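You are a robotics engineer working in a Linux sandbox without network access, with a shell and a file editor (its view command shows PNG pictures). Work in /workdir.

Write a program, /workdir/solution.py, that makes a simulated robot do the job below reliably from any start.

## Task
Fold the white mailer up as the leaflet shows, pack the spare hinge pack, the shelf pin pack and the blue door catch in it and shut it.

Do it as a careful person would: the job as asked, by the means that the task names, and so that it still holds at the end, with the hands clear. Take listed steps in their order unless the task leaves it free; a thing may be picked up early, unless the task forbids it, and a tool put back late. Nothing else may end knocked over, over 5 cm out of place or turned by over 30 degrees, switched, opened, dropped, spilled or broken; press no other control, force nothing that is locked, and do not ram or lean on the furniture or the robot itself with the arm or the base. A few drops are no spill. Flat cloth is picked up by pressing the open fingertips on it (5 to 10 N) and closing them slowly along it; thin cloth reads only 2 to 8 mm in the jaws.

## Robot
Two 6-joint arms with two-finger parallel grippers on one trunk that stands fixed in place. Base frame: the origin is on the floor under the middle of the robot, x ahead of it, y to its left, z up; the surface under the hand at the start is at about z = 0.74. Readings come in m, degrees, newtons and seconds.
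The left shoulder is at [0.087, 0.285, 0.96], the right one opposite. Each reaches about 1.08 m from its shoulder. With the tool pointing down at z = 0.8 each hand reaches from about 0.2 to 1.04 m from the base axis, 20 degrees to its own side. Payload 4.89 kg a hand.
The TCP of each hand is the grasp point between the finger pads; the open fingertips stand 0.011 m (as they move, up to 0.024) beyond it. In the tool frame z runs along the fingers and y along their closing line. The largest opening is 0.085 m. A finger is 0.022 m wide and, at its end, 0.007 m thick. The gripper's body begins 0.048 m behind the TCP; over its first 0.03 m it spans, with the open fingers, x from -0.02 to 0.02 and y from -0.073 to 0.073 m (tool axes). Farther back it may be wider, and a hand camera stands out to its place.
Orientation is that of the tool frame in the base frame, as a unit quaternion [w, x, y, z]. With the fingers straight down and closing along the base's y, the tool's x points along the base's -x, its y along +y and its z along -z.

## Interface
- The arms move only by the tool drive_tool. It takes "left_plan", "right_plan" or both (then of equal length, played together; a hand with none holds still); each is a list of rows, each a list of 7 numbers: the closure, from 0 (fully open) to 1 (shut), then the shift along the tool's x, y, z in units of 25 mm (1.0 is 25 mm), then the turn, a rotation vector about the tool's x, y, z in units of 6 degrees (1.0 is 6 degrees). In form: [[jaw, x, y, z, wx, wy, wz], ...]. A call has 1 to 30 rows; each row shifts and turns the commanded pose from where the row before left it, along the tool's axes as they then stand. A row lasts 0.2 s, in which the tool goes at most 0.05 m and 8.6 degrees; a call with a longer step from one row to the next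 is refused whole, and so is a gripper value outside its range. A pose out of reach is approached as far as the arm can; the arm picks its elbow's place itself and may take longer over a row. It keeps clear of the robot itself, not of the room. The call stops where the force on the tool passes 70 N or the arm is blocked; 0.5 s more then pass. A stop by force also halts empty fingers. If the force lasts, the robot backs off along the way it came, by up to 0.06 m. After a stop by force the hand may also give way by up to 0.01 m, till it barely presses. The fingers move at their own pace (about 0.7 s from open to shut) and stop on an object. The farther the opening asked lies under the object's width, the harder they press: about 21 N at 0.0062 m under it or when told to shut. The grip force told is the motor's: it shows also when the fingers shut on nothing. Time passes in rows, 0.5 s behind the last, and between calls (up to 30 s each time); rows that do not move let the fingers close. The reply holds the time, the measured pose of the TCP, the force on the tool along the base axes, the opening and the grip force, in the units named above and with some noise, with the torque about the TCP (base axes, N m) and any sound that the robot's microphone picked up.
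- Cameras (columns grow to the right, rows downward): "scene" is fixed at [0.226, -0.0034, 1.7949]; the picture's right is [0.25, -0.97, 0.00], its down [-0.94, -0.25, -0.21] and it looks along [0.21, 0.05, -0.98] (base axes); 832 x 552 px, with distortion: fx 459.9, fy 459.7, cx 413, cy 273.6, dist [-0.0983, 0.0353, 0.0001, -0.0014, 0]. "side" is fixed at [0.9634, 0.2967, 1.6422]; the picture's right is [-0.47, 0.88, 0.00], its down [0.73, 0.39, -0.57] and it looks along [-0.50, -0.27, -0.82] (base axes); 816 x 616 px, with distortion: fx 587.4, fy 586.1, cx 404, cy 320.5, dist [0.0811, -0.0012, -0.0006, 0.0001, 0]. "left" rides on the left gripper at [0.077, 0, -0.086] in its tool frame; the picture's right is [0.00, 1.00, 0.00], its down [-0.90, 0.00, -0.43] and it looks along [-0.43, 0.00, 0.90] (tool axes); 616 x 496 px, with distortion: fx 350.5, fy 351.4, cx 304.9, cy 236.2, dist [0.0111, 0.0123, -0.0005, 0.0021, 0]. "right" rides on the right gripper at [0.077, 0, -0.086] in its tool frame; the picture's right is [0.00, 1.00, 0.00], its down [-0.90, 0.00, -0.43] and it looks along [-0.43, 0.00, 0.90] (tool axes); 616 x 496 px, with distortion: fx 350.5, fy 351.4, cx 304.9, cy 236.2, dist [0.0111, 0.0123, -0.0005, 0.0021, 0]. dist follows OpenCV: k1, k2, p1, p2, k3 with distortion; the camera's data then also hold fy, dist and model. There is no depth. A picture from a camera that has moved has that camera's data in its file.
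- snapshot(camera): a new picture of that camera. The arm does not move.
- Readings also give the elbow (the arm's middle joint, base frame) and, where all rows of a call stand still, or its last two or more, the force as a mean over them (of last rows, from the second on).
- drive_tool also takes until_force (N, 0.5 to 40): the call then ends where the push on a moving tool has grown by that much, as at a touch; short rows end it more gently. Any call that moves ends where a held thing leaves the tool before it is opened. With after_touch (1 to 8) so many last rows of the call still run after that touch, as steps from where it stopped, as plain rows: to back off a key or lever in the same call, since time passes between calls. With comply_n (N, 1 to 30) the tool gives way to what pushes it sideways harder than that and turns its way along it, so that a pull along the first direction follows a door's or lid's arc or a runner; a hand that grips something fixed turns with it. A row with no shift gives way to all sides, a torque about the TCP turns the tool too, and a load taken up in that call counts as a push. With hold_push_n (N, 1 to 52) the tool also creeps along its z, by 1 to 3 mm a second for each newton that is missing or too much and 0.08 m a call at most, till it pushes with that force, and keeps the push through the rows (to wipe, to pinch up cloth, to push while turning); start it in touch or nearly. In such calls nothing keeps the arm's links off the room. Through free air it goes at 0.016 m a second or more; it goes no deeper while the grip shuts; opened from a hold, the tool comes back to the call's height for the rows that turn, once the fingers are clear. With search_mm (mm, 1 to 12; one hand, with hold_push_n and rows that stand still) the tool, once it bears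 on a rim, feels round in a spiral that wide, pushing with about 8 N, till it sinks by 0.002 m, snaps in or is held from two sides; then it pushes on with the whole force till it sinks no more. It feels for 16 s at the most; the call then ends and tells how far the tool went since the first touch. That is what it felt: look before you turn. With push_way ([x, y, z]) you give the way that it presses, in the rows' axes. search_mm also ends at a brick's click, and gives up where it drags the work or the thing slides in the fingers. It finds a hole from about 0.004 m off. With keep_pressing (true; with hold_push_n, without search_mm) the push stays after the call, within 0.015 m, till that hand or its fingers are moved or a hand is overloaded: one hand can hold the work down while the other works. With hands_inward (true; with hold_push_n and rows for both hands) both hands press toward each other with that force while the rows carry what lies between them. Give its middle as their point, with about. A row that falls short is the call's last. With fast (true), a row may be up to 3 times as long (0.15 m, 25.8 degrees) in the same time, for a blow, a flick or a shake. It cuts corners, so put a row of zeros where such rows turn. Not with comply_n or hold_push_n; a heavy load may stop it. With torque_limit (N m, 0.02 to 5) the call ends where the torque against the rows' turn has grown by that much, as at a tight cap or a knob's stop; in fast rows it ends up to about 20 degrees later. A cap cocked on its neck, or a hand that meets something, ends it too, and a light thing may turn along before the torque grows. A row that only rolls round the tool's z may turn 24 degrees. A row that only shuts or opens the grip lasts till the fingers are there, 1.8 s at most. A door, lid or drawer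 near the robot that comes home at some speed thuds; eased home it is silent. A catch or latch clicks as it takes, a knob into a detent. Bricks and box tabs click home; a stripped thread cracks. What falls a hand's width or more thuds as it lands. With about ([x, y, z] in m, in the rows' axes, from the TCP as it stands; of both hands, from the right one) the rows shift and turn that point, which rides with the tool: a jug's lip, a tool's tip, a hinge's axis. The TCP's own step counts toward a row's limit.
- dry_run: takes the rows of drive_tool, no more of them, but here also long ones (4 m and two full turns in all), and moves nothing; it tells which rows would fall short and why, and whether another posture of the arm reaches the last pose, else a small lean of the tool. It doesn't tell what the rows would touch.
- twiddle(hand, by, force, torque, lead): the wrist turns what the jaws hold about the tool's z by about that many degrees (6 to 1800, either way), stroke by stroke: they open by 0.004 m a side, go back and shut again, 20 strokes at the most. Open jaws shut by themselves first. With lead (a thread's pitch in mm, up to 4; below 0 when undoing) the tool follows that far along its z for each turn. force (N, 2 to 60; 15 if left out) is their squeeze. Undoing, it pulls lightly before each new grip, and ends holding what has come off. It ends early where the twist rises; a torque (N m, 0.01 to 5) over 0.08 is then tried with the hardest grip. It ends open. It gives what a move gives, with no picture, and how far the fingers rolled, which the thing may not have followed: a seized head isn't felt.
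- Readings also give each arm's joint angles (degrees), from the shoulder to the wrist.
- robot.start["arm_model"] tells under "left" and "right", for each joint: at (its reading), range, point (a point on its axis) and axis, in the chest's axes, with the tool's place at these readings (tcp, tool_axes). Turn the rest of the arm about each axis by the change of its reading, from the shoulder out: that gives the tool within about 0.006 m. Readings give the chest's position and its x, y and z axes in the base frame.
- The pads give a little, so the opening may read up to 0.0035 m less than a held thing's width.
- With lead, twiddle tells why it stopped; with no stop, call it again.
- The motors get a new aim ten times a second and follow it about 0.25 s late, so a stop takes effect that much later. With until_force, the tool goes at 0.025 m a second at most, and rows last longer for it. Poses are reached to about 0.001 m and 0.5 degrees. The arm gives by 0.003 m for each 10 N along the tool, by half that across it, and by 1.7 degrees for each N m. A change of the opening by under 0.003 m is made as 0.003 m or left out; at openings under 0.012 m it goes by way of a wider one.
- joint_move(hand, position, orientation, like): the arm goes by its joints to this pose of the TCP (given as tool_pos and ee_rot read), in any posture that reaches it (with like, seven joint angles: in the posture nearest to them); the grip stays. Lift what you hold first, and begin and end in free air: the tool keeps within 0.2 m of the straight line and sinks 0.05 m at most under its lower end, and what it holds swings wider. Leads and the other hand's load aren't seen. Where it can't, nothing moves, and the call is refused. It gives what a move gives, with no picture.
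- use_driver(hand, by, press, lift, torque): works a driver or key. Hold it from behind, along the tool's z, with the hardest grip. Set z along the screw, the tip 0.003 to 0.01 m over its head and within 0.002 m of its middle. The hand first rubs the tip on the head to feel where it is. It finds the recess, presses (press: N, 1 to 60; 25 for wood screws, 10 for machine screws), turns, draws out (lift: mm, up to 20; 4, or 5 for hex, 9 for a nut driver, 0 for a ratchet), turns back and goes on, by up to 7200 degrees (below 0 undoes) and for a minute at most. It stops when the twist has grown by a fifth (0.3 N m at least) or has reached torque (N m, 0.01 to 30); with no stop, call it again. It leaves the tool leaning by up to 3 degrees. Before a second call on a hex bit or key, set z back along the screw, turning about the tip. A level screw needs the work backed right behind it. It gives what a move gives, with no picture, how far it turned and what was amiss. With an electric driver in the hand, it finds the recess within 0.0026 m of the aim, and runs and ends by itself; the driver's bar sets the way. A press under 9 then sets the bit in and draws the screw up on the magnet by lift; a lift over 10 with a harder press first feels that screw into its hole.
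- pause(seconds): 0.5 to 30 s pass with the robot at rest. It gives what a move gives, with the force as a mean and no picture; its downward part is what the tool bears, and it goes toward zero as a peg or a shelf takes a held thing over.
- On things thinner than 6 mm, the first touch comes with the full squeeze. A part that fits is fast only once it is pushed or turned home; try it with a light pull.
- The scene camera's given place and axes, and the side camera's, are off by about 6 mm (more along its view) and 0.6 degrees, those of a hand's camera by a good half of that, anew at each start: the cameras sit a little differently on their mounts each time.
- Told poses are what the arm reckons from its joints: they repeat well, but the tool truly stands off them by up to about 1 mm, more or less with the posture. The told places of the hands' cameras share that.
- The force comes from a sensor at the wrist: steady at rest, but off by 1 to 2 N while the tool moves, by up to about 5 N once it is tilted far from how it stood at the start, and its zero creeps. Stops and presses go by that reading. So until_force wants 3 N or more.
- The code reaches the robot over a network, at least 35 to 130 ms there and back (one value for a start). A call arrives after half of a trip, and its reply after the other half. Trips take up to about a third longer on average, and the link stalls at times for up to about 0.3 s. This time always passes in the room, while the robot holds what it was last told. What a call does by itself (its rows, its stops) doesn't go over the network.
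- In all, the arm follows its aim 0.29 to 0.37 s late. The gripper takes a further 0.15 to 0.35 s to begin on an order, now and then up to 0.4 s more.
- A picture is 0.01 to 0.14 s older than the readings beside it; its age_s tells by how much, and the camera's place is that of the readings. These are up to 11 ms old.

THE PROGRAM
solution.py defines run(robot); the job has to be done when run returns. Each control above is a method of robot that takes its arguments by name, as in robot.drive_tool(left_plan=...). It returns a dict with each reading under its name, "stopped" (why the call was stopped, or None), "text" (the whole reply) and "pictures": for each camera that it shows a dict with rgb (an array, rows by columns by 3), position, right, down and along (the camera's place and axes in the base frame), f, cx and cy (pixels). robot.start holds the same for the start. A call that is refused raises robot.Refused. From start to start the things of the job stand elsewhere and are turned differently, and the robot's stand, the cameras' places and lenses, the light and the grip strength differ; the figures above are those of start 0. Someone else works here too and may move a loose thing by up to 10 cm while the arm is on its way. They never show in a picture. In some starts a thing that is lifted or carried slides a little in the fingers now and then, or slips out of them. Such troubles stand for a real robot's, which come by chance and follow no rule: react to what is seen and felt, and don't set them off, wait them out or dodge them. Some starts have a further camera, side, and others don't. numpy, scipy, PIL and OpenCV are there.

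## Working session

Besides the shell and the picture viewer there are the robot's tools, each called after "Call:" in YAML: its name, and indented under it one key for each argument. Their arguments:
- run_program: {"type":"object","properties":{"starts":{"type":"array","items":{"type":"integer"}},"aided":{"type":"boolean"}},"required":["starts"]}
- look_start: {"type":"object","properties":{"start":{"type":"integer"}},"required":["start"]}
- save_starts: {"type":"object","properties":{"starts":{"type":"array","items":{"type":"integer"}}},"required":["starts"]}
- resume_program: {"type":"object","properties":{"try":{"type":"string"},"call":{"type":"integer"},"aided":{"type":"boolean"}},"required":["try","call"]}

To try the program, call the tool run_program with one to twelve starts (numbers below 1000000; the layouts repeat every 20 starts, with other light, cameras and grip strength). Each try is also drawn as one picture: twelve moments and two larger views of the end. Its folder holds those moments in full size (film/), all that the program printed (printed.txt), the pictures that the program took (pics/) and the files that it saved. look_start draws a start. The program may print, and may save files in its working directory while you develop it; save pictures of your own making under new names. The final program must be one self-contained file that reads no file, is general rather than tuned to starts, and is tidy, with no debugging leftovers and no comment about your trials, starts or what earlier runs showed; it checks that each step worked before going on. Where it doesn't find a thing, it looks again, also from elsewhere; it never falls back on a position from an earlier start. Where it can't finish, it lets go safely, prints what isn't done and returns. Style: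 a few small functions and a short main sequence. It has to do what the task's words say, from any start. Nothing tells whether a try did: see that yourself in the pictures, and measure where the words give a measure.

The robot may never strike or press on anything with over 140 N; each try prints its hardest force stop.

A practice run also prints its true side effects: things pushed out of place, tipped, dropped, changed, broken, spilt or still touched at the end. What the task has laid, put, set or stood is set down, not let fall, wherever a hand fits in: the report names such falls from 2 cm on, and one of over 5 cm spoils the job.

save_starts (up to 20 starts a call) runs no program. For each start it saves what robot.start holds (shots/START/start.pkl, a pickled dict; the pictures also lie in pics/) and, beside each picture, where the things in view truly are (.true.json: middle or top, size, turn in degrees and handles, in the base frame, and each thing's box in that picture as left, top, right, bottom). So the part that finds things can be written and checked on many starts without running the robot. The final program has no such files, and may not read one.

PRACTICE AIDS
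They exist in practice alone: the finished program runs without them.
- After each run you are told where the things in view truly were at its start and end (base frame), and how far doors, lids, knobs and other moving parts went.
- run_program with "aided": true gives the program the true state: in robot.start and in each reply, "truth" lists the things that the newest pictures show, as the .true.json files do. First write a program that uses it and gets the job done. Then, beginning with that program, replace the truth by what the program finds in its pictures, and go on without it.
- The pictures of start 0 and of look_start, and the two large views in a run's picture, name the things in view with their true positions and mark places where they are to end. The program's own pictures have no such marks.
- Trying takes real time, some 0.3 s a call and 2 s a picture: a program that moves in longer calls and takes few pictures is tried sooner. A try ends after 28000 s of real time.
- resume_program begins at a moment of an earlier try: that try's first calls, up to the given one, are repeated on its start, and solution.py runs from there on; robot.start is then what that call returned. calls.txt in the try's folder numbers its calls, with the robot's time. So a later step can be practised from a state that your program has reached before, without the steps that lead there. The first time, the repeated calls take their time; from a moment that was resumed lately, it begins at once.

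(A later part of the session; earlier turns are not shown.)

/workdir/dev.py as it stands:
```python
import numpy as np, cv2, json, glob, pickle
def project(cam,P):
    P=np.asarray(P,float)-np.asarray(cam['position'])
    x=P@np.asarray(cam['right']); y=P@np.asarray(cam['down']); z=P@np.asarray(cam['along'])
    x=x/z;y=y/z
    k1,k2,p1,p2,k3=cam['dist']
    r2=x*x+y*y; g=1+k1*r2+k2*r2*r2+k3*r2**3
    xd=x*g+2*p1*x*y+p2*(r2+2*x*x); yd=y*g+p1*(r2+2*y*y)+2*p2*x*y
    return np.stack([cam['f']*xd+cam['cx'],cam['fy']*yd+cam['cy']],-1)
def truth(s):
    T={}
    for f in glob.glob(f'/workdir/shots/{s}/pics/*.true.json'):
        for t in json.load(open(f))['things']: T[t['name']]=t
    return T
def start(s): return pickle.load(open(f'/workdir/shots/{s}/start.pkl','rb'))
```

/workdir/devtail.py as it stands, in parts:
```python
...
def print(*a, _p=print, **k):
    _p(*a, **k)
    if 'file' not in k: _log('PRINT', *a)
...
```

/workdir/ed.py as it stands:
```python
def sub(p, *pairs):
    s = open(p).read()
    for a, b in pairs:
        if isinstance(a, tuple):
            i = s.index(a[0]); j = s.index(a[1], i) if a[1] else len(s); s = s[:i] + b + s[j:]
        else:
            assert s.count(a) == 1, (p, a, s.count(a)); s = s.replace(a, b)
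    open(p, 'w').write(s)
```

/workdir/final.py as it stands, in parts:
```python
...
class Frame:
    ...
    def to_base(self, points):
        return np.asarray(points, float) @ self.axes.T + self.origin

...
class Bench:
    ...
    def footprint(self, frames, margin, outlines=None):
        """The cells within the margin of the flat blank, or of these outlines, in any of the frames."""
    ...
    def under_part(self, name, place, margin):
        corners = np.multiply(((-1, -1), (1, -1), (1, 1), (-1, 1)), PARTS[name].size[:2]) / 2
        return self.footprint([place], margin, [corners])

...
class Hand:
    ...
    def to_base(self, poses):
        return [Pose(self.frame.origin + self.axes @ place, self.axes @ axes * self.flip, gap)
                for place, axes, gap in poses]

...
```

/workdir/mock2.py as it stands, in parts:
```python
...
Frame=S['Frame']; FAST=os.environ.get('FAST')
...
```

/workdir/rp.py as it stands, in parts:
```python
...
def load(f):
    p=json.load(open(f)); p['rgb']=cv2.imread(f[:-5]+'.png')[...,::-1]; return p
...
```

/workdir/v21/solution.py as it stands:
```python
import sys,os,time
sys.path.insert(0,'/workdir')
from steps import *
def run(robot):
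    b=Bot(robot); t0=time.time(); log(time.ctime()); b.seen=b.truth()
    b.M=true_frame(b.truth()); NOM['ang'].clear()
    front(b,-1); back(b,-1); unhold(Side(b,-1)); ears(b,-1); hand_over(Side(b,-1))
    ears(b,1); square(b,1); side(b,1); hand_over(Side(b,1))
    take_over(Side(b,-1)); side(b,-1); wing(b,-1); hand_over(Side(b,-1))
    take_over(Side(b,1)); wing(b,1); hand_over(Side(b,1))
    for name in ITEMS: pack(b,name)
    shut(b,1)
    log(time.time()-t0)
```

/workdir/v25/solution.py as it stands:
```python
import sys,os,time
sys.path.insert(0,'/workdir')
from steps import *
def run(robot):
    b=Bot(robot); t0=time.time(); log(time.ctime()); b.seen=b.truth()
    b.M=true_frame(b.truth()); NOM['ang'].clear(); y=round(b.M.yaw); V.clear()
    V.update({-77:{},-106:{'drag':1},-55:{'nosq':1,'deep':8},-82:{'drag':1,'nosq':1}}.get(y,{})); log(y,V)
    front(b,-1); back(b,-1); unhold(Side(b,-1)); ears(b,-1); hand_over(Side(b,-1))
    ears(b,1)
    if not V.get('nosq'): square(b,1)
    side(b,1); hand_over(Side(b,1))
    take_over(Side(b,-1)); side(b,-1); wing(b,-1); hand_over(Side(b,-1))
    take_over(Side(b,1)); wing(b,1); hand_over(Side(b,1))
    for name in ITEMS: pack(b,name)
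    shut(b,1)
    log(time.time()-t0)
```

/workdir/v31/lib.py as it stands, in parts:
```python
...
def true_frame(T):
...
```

```bash
cd /workdir; for r in 5004 5017 5008 5034; do echo $r; ls runs/045_start$r/pics | grep -v json | tail -32 | sed 's/.png//' | tr '\n' ' '; echo; done; grep -n -i "until_force\|asked" runs/045_start5008/calls.txt | head; head -5 runs/045_start5008/calls.txt
```

```text
5004
197_right 229_scene 230_left 231_right 233_left 261_scene 262_left 263_right 265_left 277_scene 278_left 279_right 281_right 293_scene 294_left 295_right 298_left 310_scene 311_left 312_right 315_right 326_scene 327_left 328_right 331_right 342_scene 343_left 344_right 346_right 363_scene 364_left 365_right 
5017
177_right 209_scene 210_left 211_right 213_left 242_scene 243_left 244_right 246_left 258_scene 259_left 260_right 262_right 274_scene 275_left 276_right 279_left 291_scene 292_left 293_right 296_right 308_scene 309_left 310_right 313_right 325_scene 326_left 327_right 329_right 345_scene 346_left 347_right 
5008
214_right 245_scene 246_left 247_right 249_left 276_scene 277_left 278_right 280_left 292_scene 293_left 294_right 296_right 308_scene 309_left 310_right 313_left 325_scene 326_left 327_right 330_right 341_scene 342_left 343_right 346_right 357_scene 358_left 359_right 361_right 378_scene 379_left 380_right 
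5034
247_scene 248_left 249_right 251_left 263_scene 264_left 265_right 267_right 279_scene 280_left 281_right 284_left 288_scene 289_left 290_right 293_left 305_scene 306_left 307_right 310_right 313_right 325_scene 326_left 327_right 330_right 342_scene 343_left 344_right 346_right 363_scene 364_left 365_right 
1 3.9 s drive_tool
2 3.9 s snapshot
3 4.0 s snapshot
4 4.2 s snapshot
5 8.2 s drive_tool
```

```bash
cd /workdir; python3 - <<'E'
from PIL import Image,ImageDraw
import glob
L=[('5004',342),('5004',344),('5017',325),('5017',327),('5034',281),('5034',284),('5034',289),('5034',293),('5034',288)]
S=Image.new('RGB',(493*3,397*3))
for k,(r,n) in enumerate(L):
    f=glob.glob(f'runs/045_start{r}/pics/{n:03d}_*.png')[0]; im=Image.open(f).convert('RGB')
    if im.width>700: im=im.crop((150,40,766,536))
    im=im.resize((493,397),Image.LANCZOS); ImageDraw.Draw(im).text((5,5),r+' '+f.split('/')[-1],fill=(255,255,0)); S.paste(im,(k%3*493,k//3*397))
S.save('pics/a.png')
E
ls runs/045_start5008/pics | grep -v json | head -30 | sed 's/.png//' | tr '\n' ' '
```

```text
000_left 000_right 000_scene 000_side 002_scene 003_left 004_right 006_scene 007_left 008_right 012_right 025_scene 026_left 027_right 031_scene 032_left 033_right 040_scene 041_left 042_right 046_scene 047_left 048_right 053_scene 054_left 055_right 057_left 075_scene 076_left 077_right 
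```

View /workdir/pics/a.png

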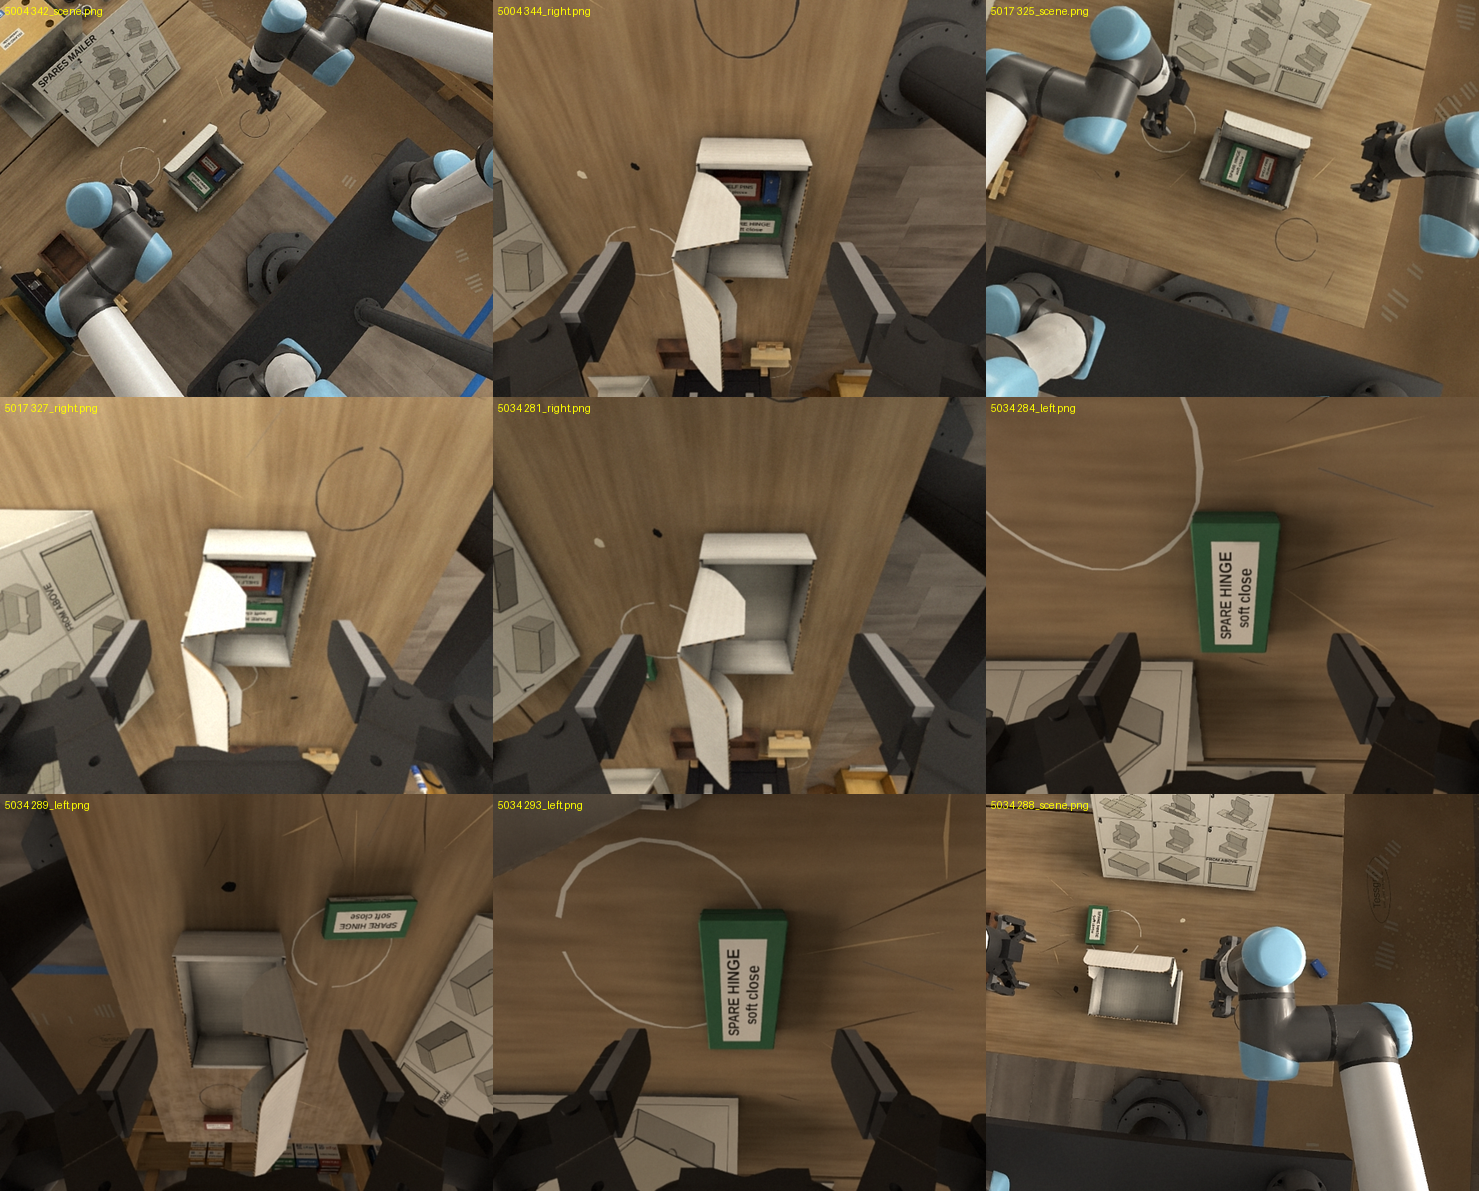

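```bash
cd /workdir; sed -n '70,140p' mock2.py; python3 - <<'E'
import json,glob
for n in range(20):
    T={}
    for f in glob.glob(f'/workdir/shots/{n}/**/*.true.json',recursive=True):
        d=json.load(open(f)); d=d if isinstance(d,list) else d.get('things',d)
        for t in d:
            T[t['name']]=t
    def s(k):
        t=T.get(k); 
        if not t: return '-'
        m=t.get('middle'); return '%4d %4d %4d'%(m[0]*1e3,m[1]*1e3,t.get('turn',t.get('turned',0)) or 0)
    print(n,'|'.join(s(k) for k in ('white mailer','spare hinge pack','shelf pin pack','blue door catch','mailer leaflet')))
E
```

```text
                out.append(('leaflet '+h,np.min(d)-r,''))
        return out
    def sliding(s): return min(s.P[h][0][2] for h in s.moving)<0.79
def main(n,place=None):
    m=M2(n); m.side=1; Job=S['Job']; T=dev.truth(n); G=lib.true_frame(T); J={}
    def find_blank(job):
        m.job=job; job.frame=Frame(G.o[0]*1e3,G.o[1]*1e3,G.yaw); views=[job.view(c,m.start) for c,mt in job.mounts.items()]
        job.frame,_=S['fit_mailer'](views,job.frame,{},True); job.views=views; job.bench=S['Bench'](views,job.frame); job.bench.front=XE[n%20]
        b=job.bench; dy=b.grid[...,1]-b.right; dx=b.grid[...,0]-b.front
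        b.clutter=((dy>940)&(dx<390))|(dx>505)|(dx<0)|(dy<0)
        for name in S['PARTS']:
            t=T.get(name); J[name]=Frame(t['centre'][0]*1e3,t['centre'][1]*1e3,t['yaw']) if t else Frame(b.front+250,b.right+150,0)
        job.places=dict(J)
        for pose in (S['OVERVIEWS'][0],S['LOOK']): job.stand_back(pose)
    def survey(job,expected=(),smooth=0):
        job.stand_back(); job.angles.update(expected)
        if os.environ.get('NEAR') and 'back wall' in expected: job.frame=Frame(float(os.environ['NEAR']),6,-86)
        job.places={k:J[k] for k in S['PARTS']}
        if os.environ.get('UNTIL') and job.angles[os.environ['UNTIL']]>50: print('start',n,'line',job.line,'dry',m.dry,'time',round(m.t)); sys.exit()
    Job.find_blank=find_blank; Job.survey=survey; Job.confirm=lambda job,*c:None; Job.look=lambda job,*c:[]
    S['find_part']=lambda views,name,bench:J[name]
    hold=Job.hold
    def hold2(job,side,*a,**k): m.side=-side; return hold(job,side,*a,**k)
    Job.hold=hold2
    pick=S['pick_up']; down=S['set_down']; pose=S['Arms'].pose
    def pick2(job,name):
        S['Arms'].pose=lambda a,h:pose(a,h)._replace(gap=S['PARTS'][name].grip); g=pick(job,name); S['Arms'].pose=pose; J['held']=name
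        print('pick',name[:5],'%.0f %.0f %.0f'%(g.frame.x,g.frame.y,g.frame.yaw),'lean',g.lean,end='; '); return g
    def down2(arms,grasp,frame,*a):
        J[J['held']]=Frame(frame.x,frame.y,frame.yaw-grasp.part.turn+90*(grasp.part.turn==0 or 1)); J['in']=len(a)>1
        if len(a)<2: print('aside to %.0f %.0f'%(frame.x,frame.y),end='; ')
        return down(arms,grasp,frame,*a)
    S['pick_up']=pick2; S['set_down']=down2; slide=S['slide_mailer']
    def slide2(job,pair,frames): g=frames[-1]; print('slide %.0f %.0f %.0f > %.0f %.0f %.0f'%(job.frame.x,job.frame.y,job.frame.yaw,g.x,g.y,g.yaw),np.round(list(pair.values()))[:,:2].astype(int).tolist(),end='; '); slide(job,pair,frames)
    pry=S['pry']
    def pry2(job,hand,crease,*a):
        mv=hand.move; cnt=[0]
        def mv2(*b,**k): cnt[0]+=1; m.pry=None; m.pry=(hand.axes@crease.outward).view(Truthy) if cnt[0]==2 else 0; return mv(*b,**k)
        hand.move=mv2; pry(job,hand,crease,*a); hand.move=mv; m.pry=0
    S['pry']=pry2
    S['slide_mailer']=slide2; S['lies_in_mailer']=lambda *a:J['in']
    if os.environ.get('LINE'):
        def cl(job): job.line=float(os.environ['LINE'])
        S['choose_line']=cl
    S['run'](m); print('start',n,'calls',m.calls,'time',round(m.t))
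if __name__=='__main__': main(int(sys.argv[1]))Traceback (most recent call last):
  File "<stdin>", line 12, in <module>
  File "<stdin>", line 12, in <genexpr>
  File "<stdin>", line 11, in s
TypeError: 'NoneType' object is not subscriptable
```

```bash
cd /workdir; python3 - <<'E'
import dev,lib
XE=[283,273,436,314,422,395,229,324,368,344,371,371,385,337,320,269,229,232,297,371]
for n in range(20):
    T=dev.truth(n); G=lib.true_frame(T)
    def s(k):
        t=T.get(k)
        return '%4d %4d %4d'%(t['centre'][0]*1e3-XE[n],t['centre'][1]*1e3,t['yaw']) if t else '      -       '
    print('%2d'%n,XE[n],'| %4d %4d %4d |'%(G.o[0]*1e3-XE[n],G.o[1]*1e3,G.yaw),'|'.join(s(k) for k in ('spare hinge pack','shelf pin pack','blue door catch','mailer leaflet')))
E
```

```text
 0 283 |  152   68  -95 |   84  415 -146| 341 -235   66|  85 -217   28| 597  112  -89
 1 273 |  183   93  -63 |  229  407  -25| 127 -303 -109| 251 -289   43|      -       
 2 436 |  148 -132  -61 |  143  252 -123| 208 -480  124| 377 -276 -173|      -       
 3 314 |  214  -84    4 |  271  320 -145| 211 -319 -154| 200 -452  -35|      -       
 4 422 |  152   -9 -101 |  114  395  120| 118 -313 -103| 315 -284  -76|      -       
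 5 395 |  152  -28 -109 |  146  335  -58| 106 -416  119| 335 -316 -136|      -       
 6 229 |  109  -33  -95 |  238  347 -148| 265 -353    9| 292 -262 -160| 605   -5  -90
 7 324 |  183  157 -121 |  138  442  163| 190 -295   80| 248 -105  -26|      -       
 8 368 |  187   64  -81 |  296  339 -170| 104 -231  -13| 211 -315 -114|      -       
 9 344 |  279  206  103 |  196  516   14| 177  -80  129| 317 -134 -151|      -       
10 371 |  194   80 -109 |  197  403   83| 154 -249 -109| 251 -213    1|      -       
11 371 |  136  -35 -107 |  183  301 -160| 102 -409  -25| 185 -341  -32|      -       
12 385 |  192   45  -60 |  282  372  178| 169 -333   63| 272 -261 -146|      -       
13 337 |  125  -29  -77 |  105  337   79| 156 -359 -178| 354 -301  123|      -       
14 320 |  163  -81  -55 |  422  200 -158| 160 -384    0| 318 -451   40|      -       
15 269 |  120 -108  -85 |  128  307  124| 173 -415 -117| 385 -371 -141| 615  -55  -90
16 229 |  139   85  -66 |   99  400  -53| 268 -331 -106|  74 -221   48| 600   46  -90
17 232 |  167    4 -104 |  150  476   84|  90 -294  -57| 265 -293 -148| 602   95  -90
18 297 |  122    3  -69 |  320  261 -176|  62 -256  175| 299 -259  136|      -       
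19 371 |  183   94 -106 |  366  363  -36| 403 -231  -20|  64 -214  -51|      -       
```

```bash
cd /workdir; python3 - <<'E'
from ed import sub
sub('mock2.py',
("        job.places=dict(J)\n        for pose",
"""        if os.environ.get('SEED'):
            R=np.random.default_rng(int(os.environ['SEED'])); x,y=b.grid[...,0],b.grid[...,1]
            ymid=b.right+(G.o[1]*1e3-b.right); wild=R.random()<0.4
            for _ in range(5000):
                F=Frame(b.front+R.uniform(100,330),R.uniform(-140,210),R.uniform(-180,180) if wild else R.uniform(-125,-55))
                used=b.footprint([F],0)
                if not (used&(b.clutter|(dx>500))).sum()>12: break
            job.frame=F; mid=F.to_base((0,80,0))
            for name in S['PARTS']:
                for _ in range(5000):
                    P=Frame(b.front+R.uniform(55,430),mid[1]+(R.uniform(230,480) if 'hinge' in name else -R.uniform(220,420)),R.uniform(-180,180))
                    u=b.under_part(name,P,14)
                    if not (u&(used|b.clutter)).any() and abs(P.y)<530: break
                used=used|u; J[name]=P
            print('LAYOUT',n,'xe',b.front,'right %.0f'%b.right,' '.join('(%.0f %.0f %.0f)'%(p.x,p.y,p.yaw) for p in (F,*[J[k] for k in S['PARTS']])))
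        job.places=dict(J)
        for pose"""))
E
mkdir -p /tmp/fz; export OMP_NUM_THREADS=1; time (seq 0 9 | xargs -P2 -I{} sh -c 'SEED={} FAST=2 timeout 250 python3 mock2.py $(( {} % 20 )) > /tmp/fz/{}.txt 2>&1'); for k in 0 1 2 3 4 5 6 7 8 9; do cut -c1-420 /tmp/fz/$k.txt; done
```

```text
LAYOUT 0 xe 283 right -360 (471 209 -56) (424 496 -34) (450 -101 -108) (691 -40 -142)
pick shelf 450 -101 -18 lean 10; aside to 449 -268; pick blue  691 -40 -142 lean 10; aside to 705 -104; slide 471 209 -56 > 421 60 -90 [[-209, 0], [209, 0]]; slide 421 60 -90 > 520 60 -90 [[-209, 0], [209, 0]]; pick spare 424 496 -124 lean 10; pick shelf 449 -268 -90 lean 10; pick blue  705 -104 -90 lean 10; The mailer is folded, packed and shut.
start 0 calls 225 time 521
LAYOUT 1 xe 273 right -410 (445 8 -67) (481 407 -170) (611 -288 -61) (378 -261 -107)
slide 445 8 -67 > 423 50 -90 [[-209, 0], [209, 0]]; slide 423 50 -90 > 520 50 -90 [[-209, 0], [209, 0]]; pick spare 481 407 -80 lean 10; pick shelf 611 -288 -151 lean 10; pick blue  378 -261 -107 lean 10; The mailer is folded, packed and shut.
start 1 calls 205 time 481
LAYOUT 2 xe 436 right -560 (739 98 126) (853 338 68) (839 -326 -175) (532 -180 173)
pick blue  532 -180 -7 lean 10; aside to 533 -296; slide 739 98 126 > 614 115 192 [[138, -101], [0, 295]]; slide 614 115 192 > 501 20 270 [[-209, 0], [124, 178]]; slide 501 20 270 > 626 20 270 [[-209, 0], [209, 0]]; slide 626 20 270 > 570 20 270 [[-209, 0], [209, 0]]; pick spare 853 338 -22 lean 10; pick shelf 839 -326 -85 lean 10; pick blue  533 -296 -90 lean 10; The mailer is folded, packed and shut.
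start 2 calls 226 time 550
LAYOUT 3 xe 314 right -512 (616 -104 126) (517 199 -127) (631 -430 134) (714 -412 126)
pick spare 517 199 -37 lean 10; aside to 518 328; slide 616 -104 126 > 508 -7 203 [[138, -101], [0, 295]]; slide 508 -7 203 > 450 -20 270 [[-138, -101], [124, 178]]; slide 450 -20 270 > 520 -20 270 [[-209, 0], [209, 0]]; pick spare 518 328 -90 lean 10; pick shelf 631 -430 -136 lean 10; pick blue  714 -412 -54 lean 10; The mailer is folded, packed and shut.
start 3 calls 220 time 527
LAYOUT 4 xe 422 right -460 (562 165 -87) (727 433 -1) (662 -151 165) (717 -238 30)
pick shelf 662 -151 -105 lean 10; aside to 609 -268; slide 562 165 -87 > 487 60 -90 [[-209, 0], [209, 0]]; slide 487 60 -90 > 612 60 -90 [[-209, 0], [209, 0]]; slide 612 60 -90 > 570 60 -90 [[-209, 0], [209, 0]]; pick spare 727 433 -91 lean 10; pick shelf 609 -268 -90 lean 10; pick blue  717 -238 -150 lean 10; The mailer is folded, packed and shut.
start 4 calls 219 time 518
LAYOUT 5 xe 395 right -510 (568 -88 -76) (618 361 -95) (570 -449 3) (800 -306 124)
slide 568 -88 -76 > 460 20 -90 [[-209, 0], [209, 0]]; slide 460 20 -90 > 585 20 -90 [[-209, 0], [209, 0]]; pick spare 618 361 -5 lean 10; pick shelf 570 -449 -87 lean 10; pick blue  800 -306 -56 lean 10; The mailer is folded, packed and shut.
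start 5 calls 207 time 489
LAYOUT 6 xe 229 right -461 (408 -11 -99) (654 365 63) (408 -379 -136) (303 -413 -177)
slide 408 -11 -99 > 377 20 -90 [[-209, 0], [209, 0]]; slide 377 20 -90 > 515 20 -90 [[-209, 0], [209, 0]]; pick spare 654 365 -27 lean 10; pick shelf 408 -379 -46 lean 0; pick blue  303 -413 3 lean 38; aside to 621 -373; pick blue  621 -373 -90 lean 10; The mailer is folded, packed and shut.
start 6 calls 214 time 500
LAYOUT 7 xe 324 right -355 (494 -43 -107) (546 290 19) (609 -295 -167) (519 -292 -136)
pick spare 546 290 -71 lean 10; aside to 555 365; slide 494 -43 -107 > 450 20 -90 [[-209, 0], [209, 0]]; slide 450 20 -90 > 520 20 -90 [[-209, 0], [209, 0]]; pick spare 555 365 -90 lean 10; pick shelf 609 -295 -77 lean 10; pick blue  519 -292 -136 lean 10; The mailer is folded, packed and shut.
start 7 calls 214 time 499
LAYOUT 8 xe 368 right -412 (695 -28 104) (749 280 -22) (563 -289 -8) (491 -347 -38)
pick shelf 563 -289 -98 lean 10; aside to 625 -328; slide 695 -28 104 > 552 67 193 [[138, -101], [0, 295]]; slide 552 67 193 > 450 20 270 [[-209, 0], [124, 178]]; slide 450 20 270 > 558 20 270 [[-209, 0], [209, 0]]; pick spare 749 280 -112 lean 10; pick shelf 625 -328 -90 lean 10; pick blue  491 -347 -38 lean 10; The mailer is folded, packed and shut.
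start 8 calls 223 time 532
LAYOUT 9 xe 344 right -365 (510 71 -71) (743 334 -23) (517 -263 -72) (677 -178 102)
slide 510 71 -71 > 450 60 -90 [[-209, 0], [209, 0]]; slide 450 60 -90 > 534 60 -90 [[-209, 0], [209, 0]]; pick spare 743 334 -113 lean 10; pick shelf 517 -263 -162 lean 10; pick blue  677 -178 -78 lean 10; The mailer is folded, packed and shut.
start 9 calls 205 time 483
real	0m14.135s
user	0m26.556s
sys	0m0.655s
```

```bash
cd /workdir; export OMP_NUM_THREADS=1; time (seq 0 299 | xargs -P2 -I{} sh -c 'SEED={} FAST=2 timeout 100 python3 mock2.py $(( {} % 20 )) > /tmp/fz/{}.txt 2>&1'); cd /tmp/fz; echo done $(grep -l "packed and shut" *.txt | wc -l); echo reach $(grep -l REACH *.txt | wc -l); echo stopped $(grep -l "Stopped\|Traceback" *.txt | wc -l); echo wrong $(grep -l "went wrong" *.txt | wc -l); for f in $(grep -l "REACH\|Stopped\|Traceback\|went wrong" *.txt | head -24); do echo "== $f $(head -1 $f | cut -c8-)"; grep -o "REACH [a-z_]*:[0-9]*<[a-z_]*:[0-9]*\|Stopped[^.]*\|went wrong.*\|Error.*" $f | sort | uniq -c | cut -c1-110 | head -3; done
```

```text
done 299
reach 2
stopped 1
wrong 0
== 264.txt 4 xe 422 right -460 (731 174 122) (495 382 47) (494 -148 -60) (639 -169 73)
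== 296.txt 16 xe 229 right -411 (420 -123 -125) (397 213 -174) (586 -576 1) (299 -571 33)
      1 Stopped: the blue door catch does not get into the mailer
== 93.txt 13 xe 337 right -513 (497 -131 -77) (487 290 124) (395 -419 68) (714 -355 -27)
      1 REACH pack:1131<attempt:728
real	7m16.738s
user	13m56.503s
sys	0m20.904s
```

```bash
cd /tmp/fz; for k in 264 296 93; do cut -c1-900 $k.txt; echo; done; grep -h "^start" *.txt | awk '{print $6}' | sort -n | tail -8 | tr '\n' ' '; echo; for f in *.txt; do n=$(grep -o "slide [0-9-]* [0-9-]* [0-9-]* > [0-9-]* [0-9-]* [0-9-]*" $f | tail -1 | awk '{y=($8+90+720)%360; if (y>180) y-=360; if (y>8||y<-8||$6<505) print $0}'); [ -n "$n" ] && echo "$f $n"; done | head; echo noslide $(grep -L "slide" *.txt | tr '\n' ' ')
```

```text
LAYOUT 4 xe 422 right -460 (731 174 122) (495 382 47) (494 -148 -60) (639 -169 73)
REACH stand_back:654 row 15 right [20. 61.  9. 70. 90. 20.] 0.0058 23
REACH stand_back:654 row 0 right [20. 65.  0. 66. 90. 20.] 0.0089 6
pick spare 495 382 -43 lean 10; aside to 833 400; pick shelf 494 -148 -150 lean 10; aside to 509 -288; pick blue  639 -169 -107 lean 10; aside to 681 -260; slide 731 174 122 > 604 167 191 [[138, -101], [0, 295]]; slide 604 167 191 > 487 40 270 [[-209, 0], [124, 178]]; slide 487 40 270 > 612 40 270 [[-209, 0], [209, 0]]; slide 612 40 270 > 570 40 270 [[-209, 0], [209, 0]]; pick spare 833 400 -90 lean 10; pick shelf 509 -288 -90 lean 10; pick blue  681 -260 -90 lean 10; The mailer is folded, packed and shut.
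start 4 calls 243 time 584

LAYOUT 16 xe 229 right -411 (420 -123 -125) (397 213 -174) (586 -576 1) (299 -571 33)
pick spare 397 213 -84 lean 10; aside to 426 325; slide 420 -123 -125 > 370 -20 -90 [[-138, -101], [124, 178]]; slide 370 -20 -90 > 508 -20 -90 [[-209, 0], [209, 0]]; pick spare 426 325 -90 lean 10; pick shelf 586 -576 -89 lean 10; pick blue  299 -571 -147 lean -15; aside to 299 -571; pick blue  299 -571 -147 lean -15; aside to 299 -571; pick blue  299 -571 -147 lean -15; aside to 299 -571; pick blue  299 -571 -147 lean -15; aside to 299 -571; pick blue  299 -571 -147 lean -15; aside to 299 -571; pick blue  299 -571 -147 lean -15; aside to 299 -571; Stopped: the blue door catch does not get into the mailer. Not done: pack the blue door catch, shut the lid.
start 16 calls 245 time 570

LAYOUT 13 xe 337 right -513 (497 -131 -77) (487 290 124) (395 -419 68) (714 -355 -27)
pick spare 487 290 -146 lean 10; aside to 619 343; slide 497 -131 -77 > 450 20 -90 [[-209, 0], [209, 0]]; slide 450 20 -90 > 527 20 -90 [[-209, 0], [209, 0]]; pick spare 619 343 -90 lean 10; pick shelf 395 -419 -22 lean 10; REACH pack:1131<attempt:728<pack_part:1289 row 4 right [-16.   1. 156. 163.  82. -54.] 0.0 14
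pick blue  714 -355 -27 lean 10; The mailer is folded, packed and shut.
start 13 calls 216 time 499

550 551 552 557 559 568 570 584 
noslide
```

```bash
cd /workdir; cmp solution.py runs/045_start5029/solution.py && cmp solution.py runs/044_start4007/solution.py && echo "same file as in both runs"; grep -n -i "open(\|pickle\|truth\|debug\|import \|\.json\|start [0-9]\|trial[^s]\|todo" solution.py; grep -n "#" solution.py; python3 - <<'E'
import ast,re
s=open('solution.py').read(); t=ast.parse(s)
names=[n.name for n in ast.walk(t) if isinstance(n,(ast.FunctionDef,ast.ClassDef))]+[x.id for n in t.body if isinstance(n,ast.Assign) for x in n.targets if isinstance(x,ast.Name)]
print('unused:',[n for n in names if len(re.findall(r'\b'+n+r'\b',s))<2 and not n.startswith('__')])
E
cat runs/04[45]_*/printed.txt | sed 's/row [0-9]* ([a-z]* hand)//' | cut -c1-90 | sort | uniq -c; grep -l "left the tool" runs/04[45]_*/printed.txt; sed -n '/^def run/,$p' solution.py
```

```text
same file as in both runs
6:import re
7:from collections import namedtuple
8:from contextlib import suppress
9:from itertools import permutations
11:import cv2
12:import numpy as np
13:from scipy.optimize import least_squares
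14:from scipy.spatial.transform import Rotation
30:# ---------------------------------------------------------------- geometry
62:# ---------------------------------------------------------------- the mailer and the parts
146:# ---------------------------------------------------------------- vision
433:# ---------------------------------------------------------------- arms
620:# ---------------------------------------------------------------- looking and holding
735:# ---------------------------------------------------------------- folding
1012:# ---------------------------------------------------------------- moving the parts and the mailer
1253:# ---------------------------------------------------------------- the job
unused: ['run']
      5 A step went wrong: stopped in : the held thing left the tool; the commanded pose is now th
      2 A step went wrong: the fingers landed on something beside the spare hinge pack.
      1 A step went wrong: the shelf pin pack is not squarely in the fingers.
     24 The mailer is folded, packed and shut.
runs/044_start4007/printed.txt
runs/044_start4009/printed.txt
runs/044_start4016/printed.txt
runs/045_start5015/printed.txt
def run(robot):
    job = Job(robot)
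    steps = [('find the mailer', Job.find_blank, ()), ('find the parts', choose_line, ()),
             *((title, make_fold, step) for title, step in FOLDS.items()),
             *((f'pack the {name}', pack_part, (name,)) for name in PARTS),
             ('shut the lid', make_fold, SHUT)]
    try:
        while steps:
            _, action, details = steps[0]
            action(job, *details)
            steps.pop(0)
        print('The mailer is folded, packed and shut.')
    except (Unfinished, Hitch, robot.Refused) as reason:
        print(f'Stopped: {reason}. Not done: {", ".join(title for title, _, _ in steps)}.')
        with suppress(Hitch, robot.Refused):
            job.arms.let_go()
            job.stand_back()
```

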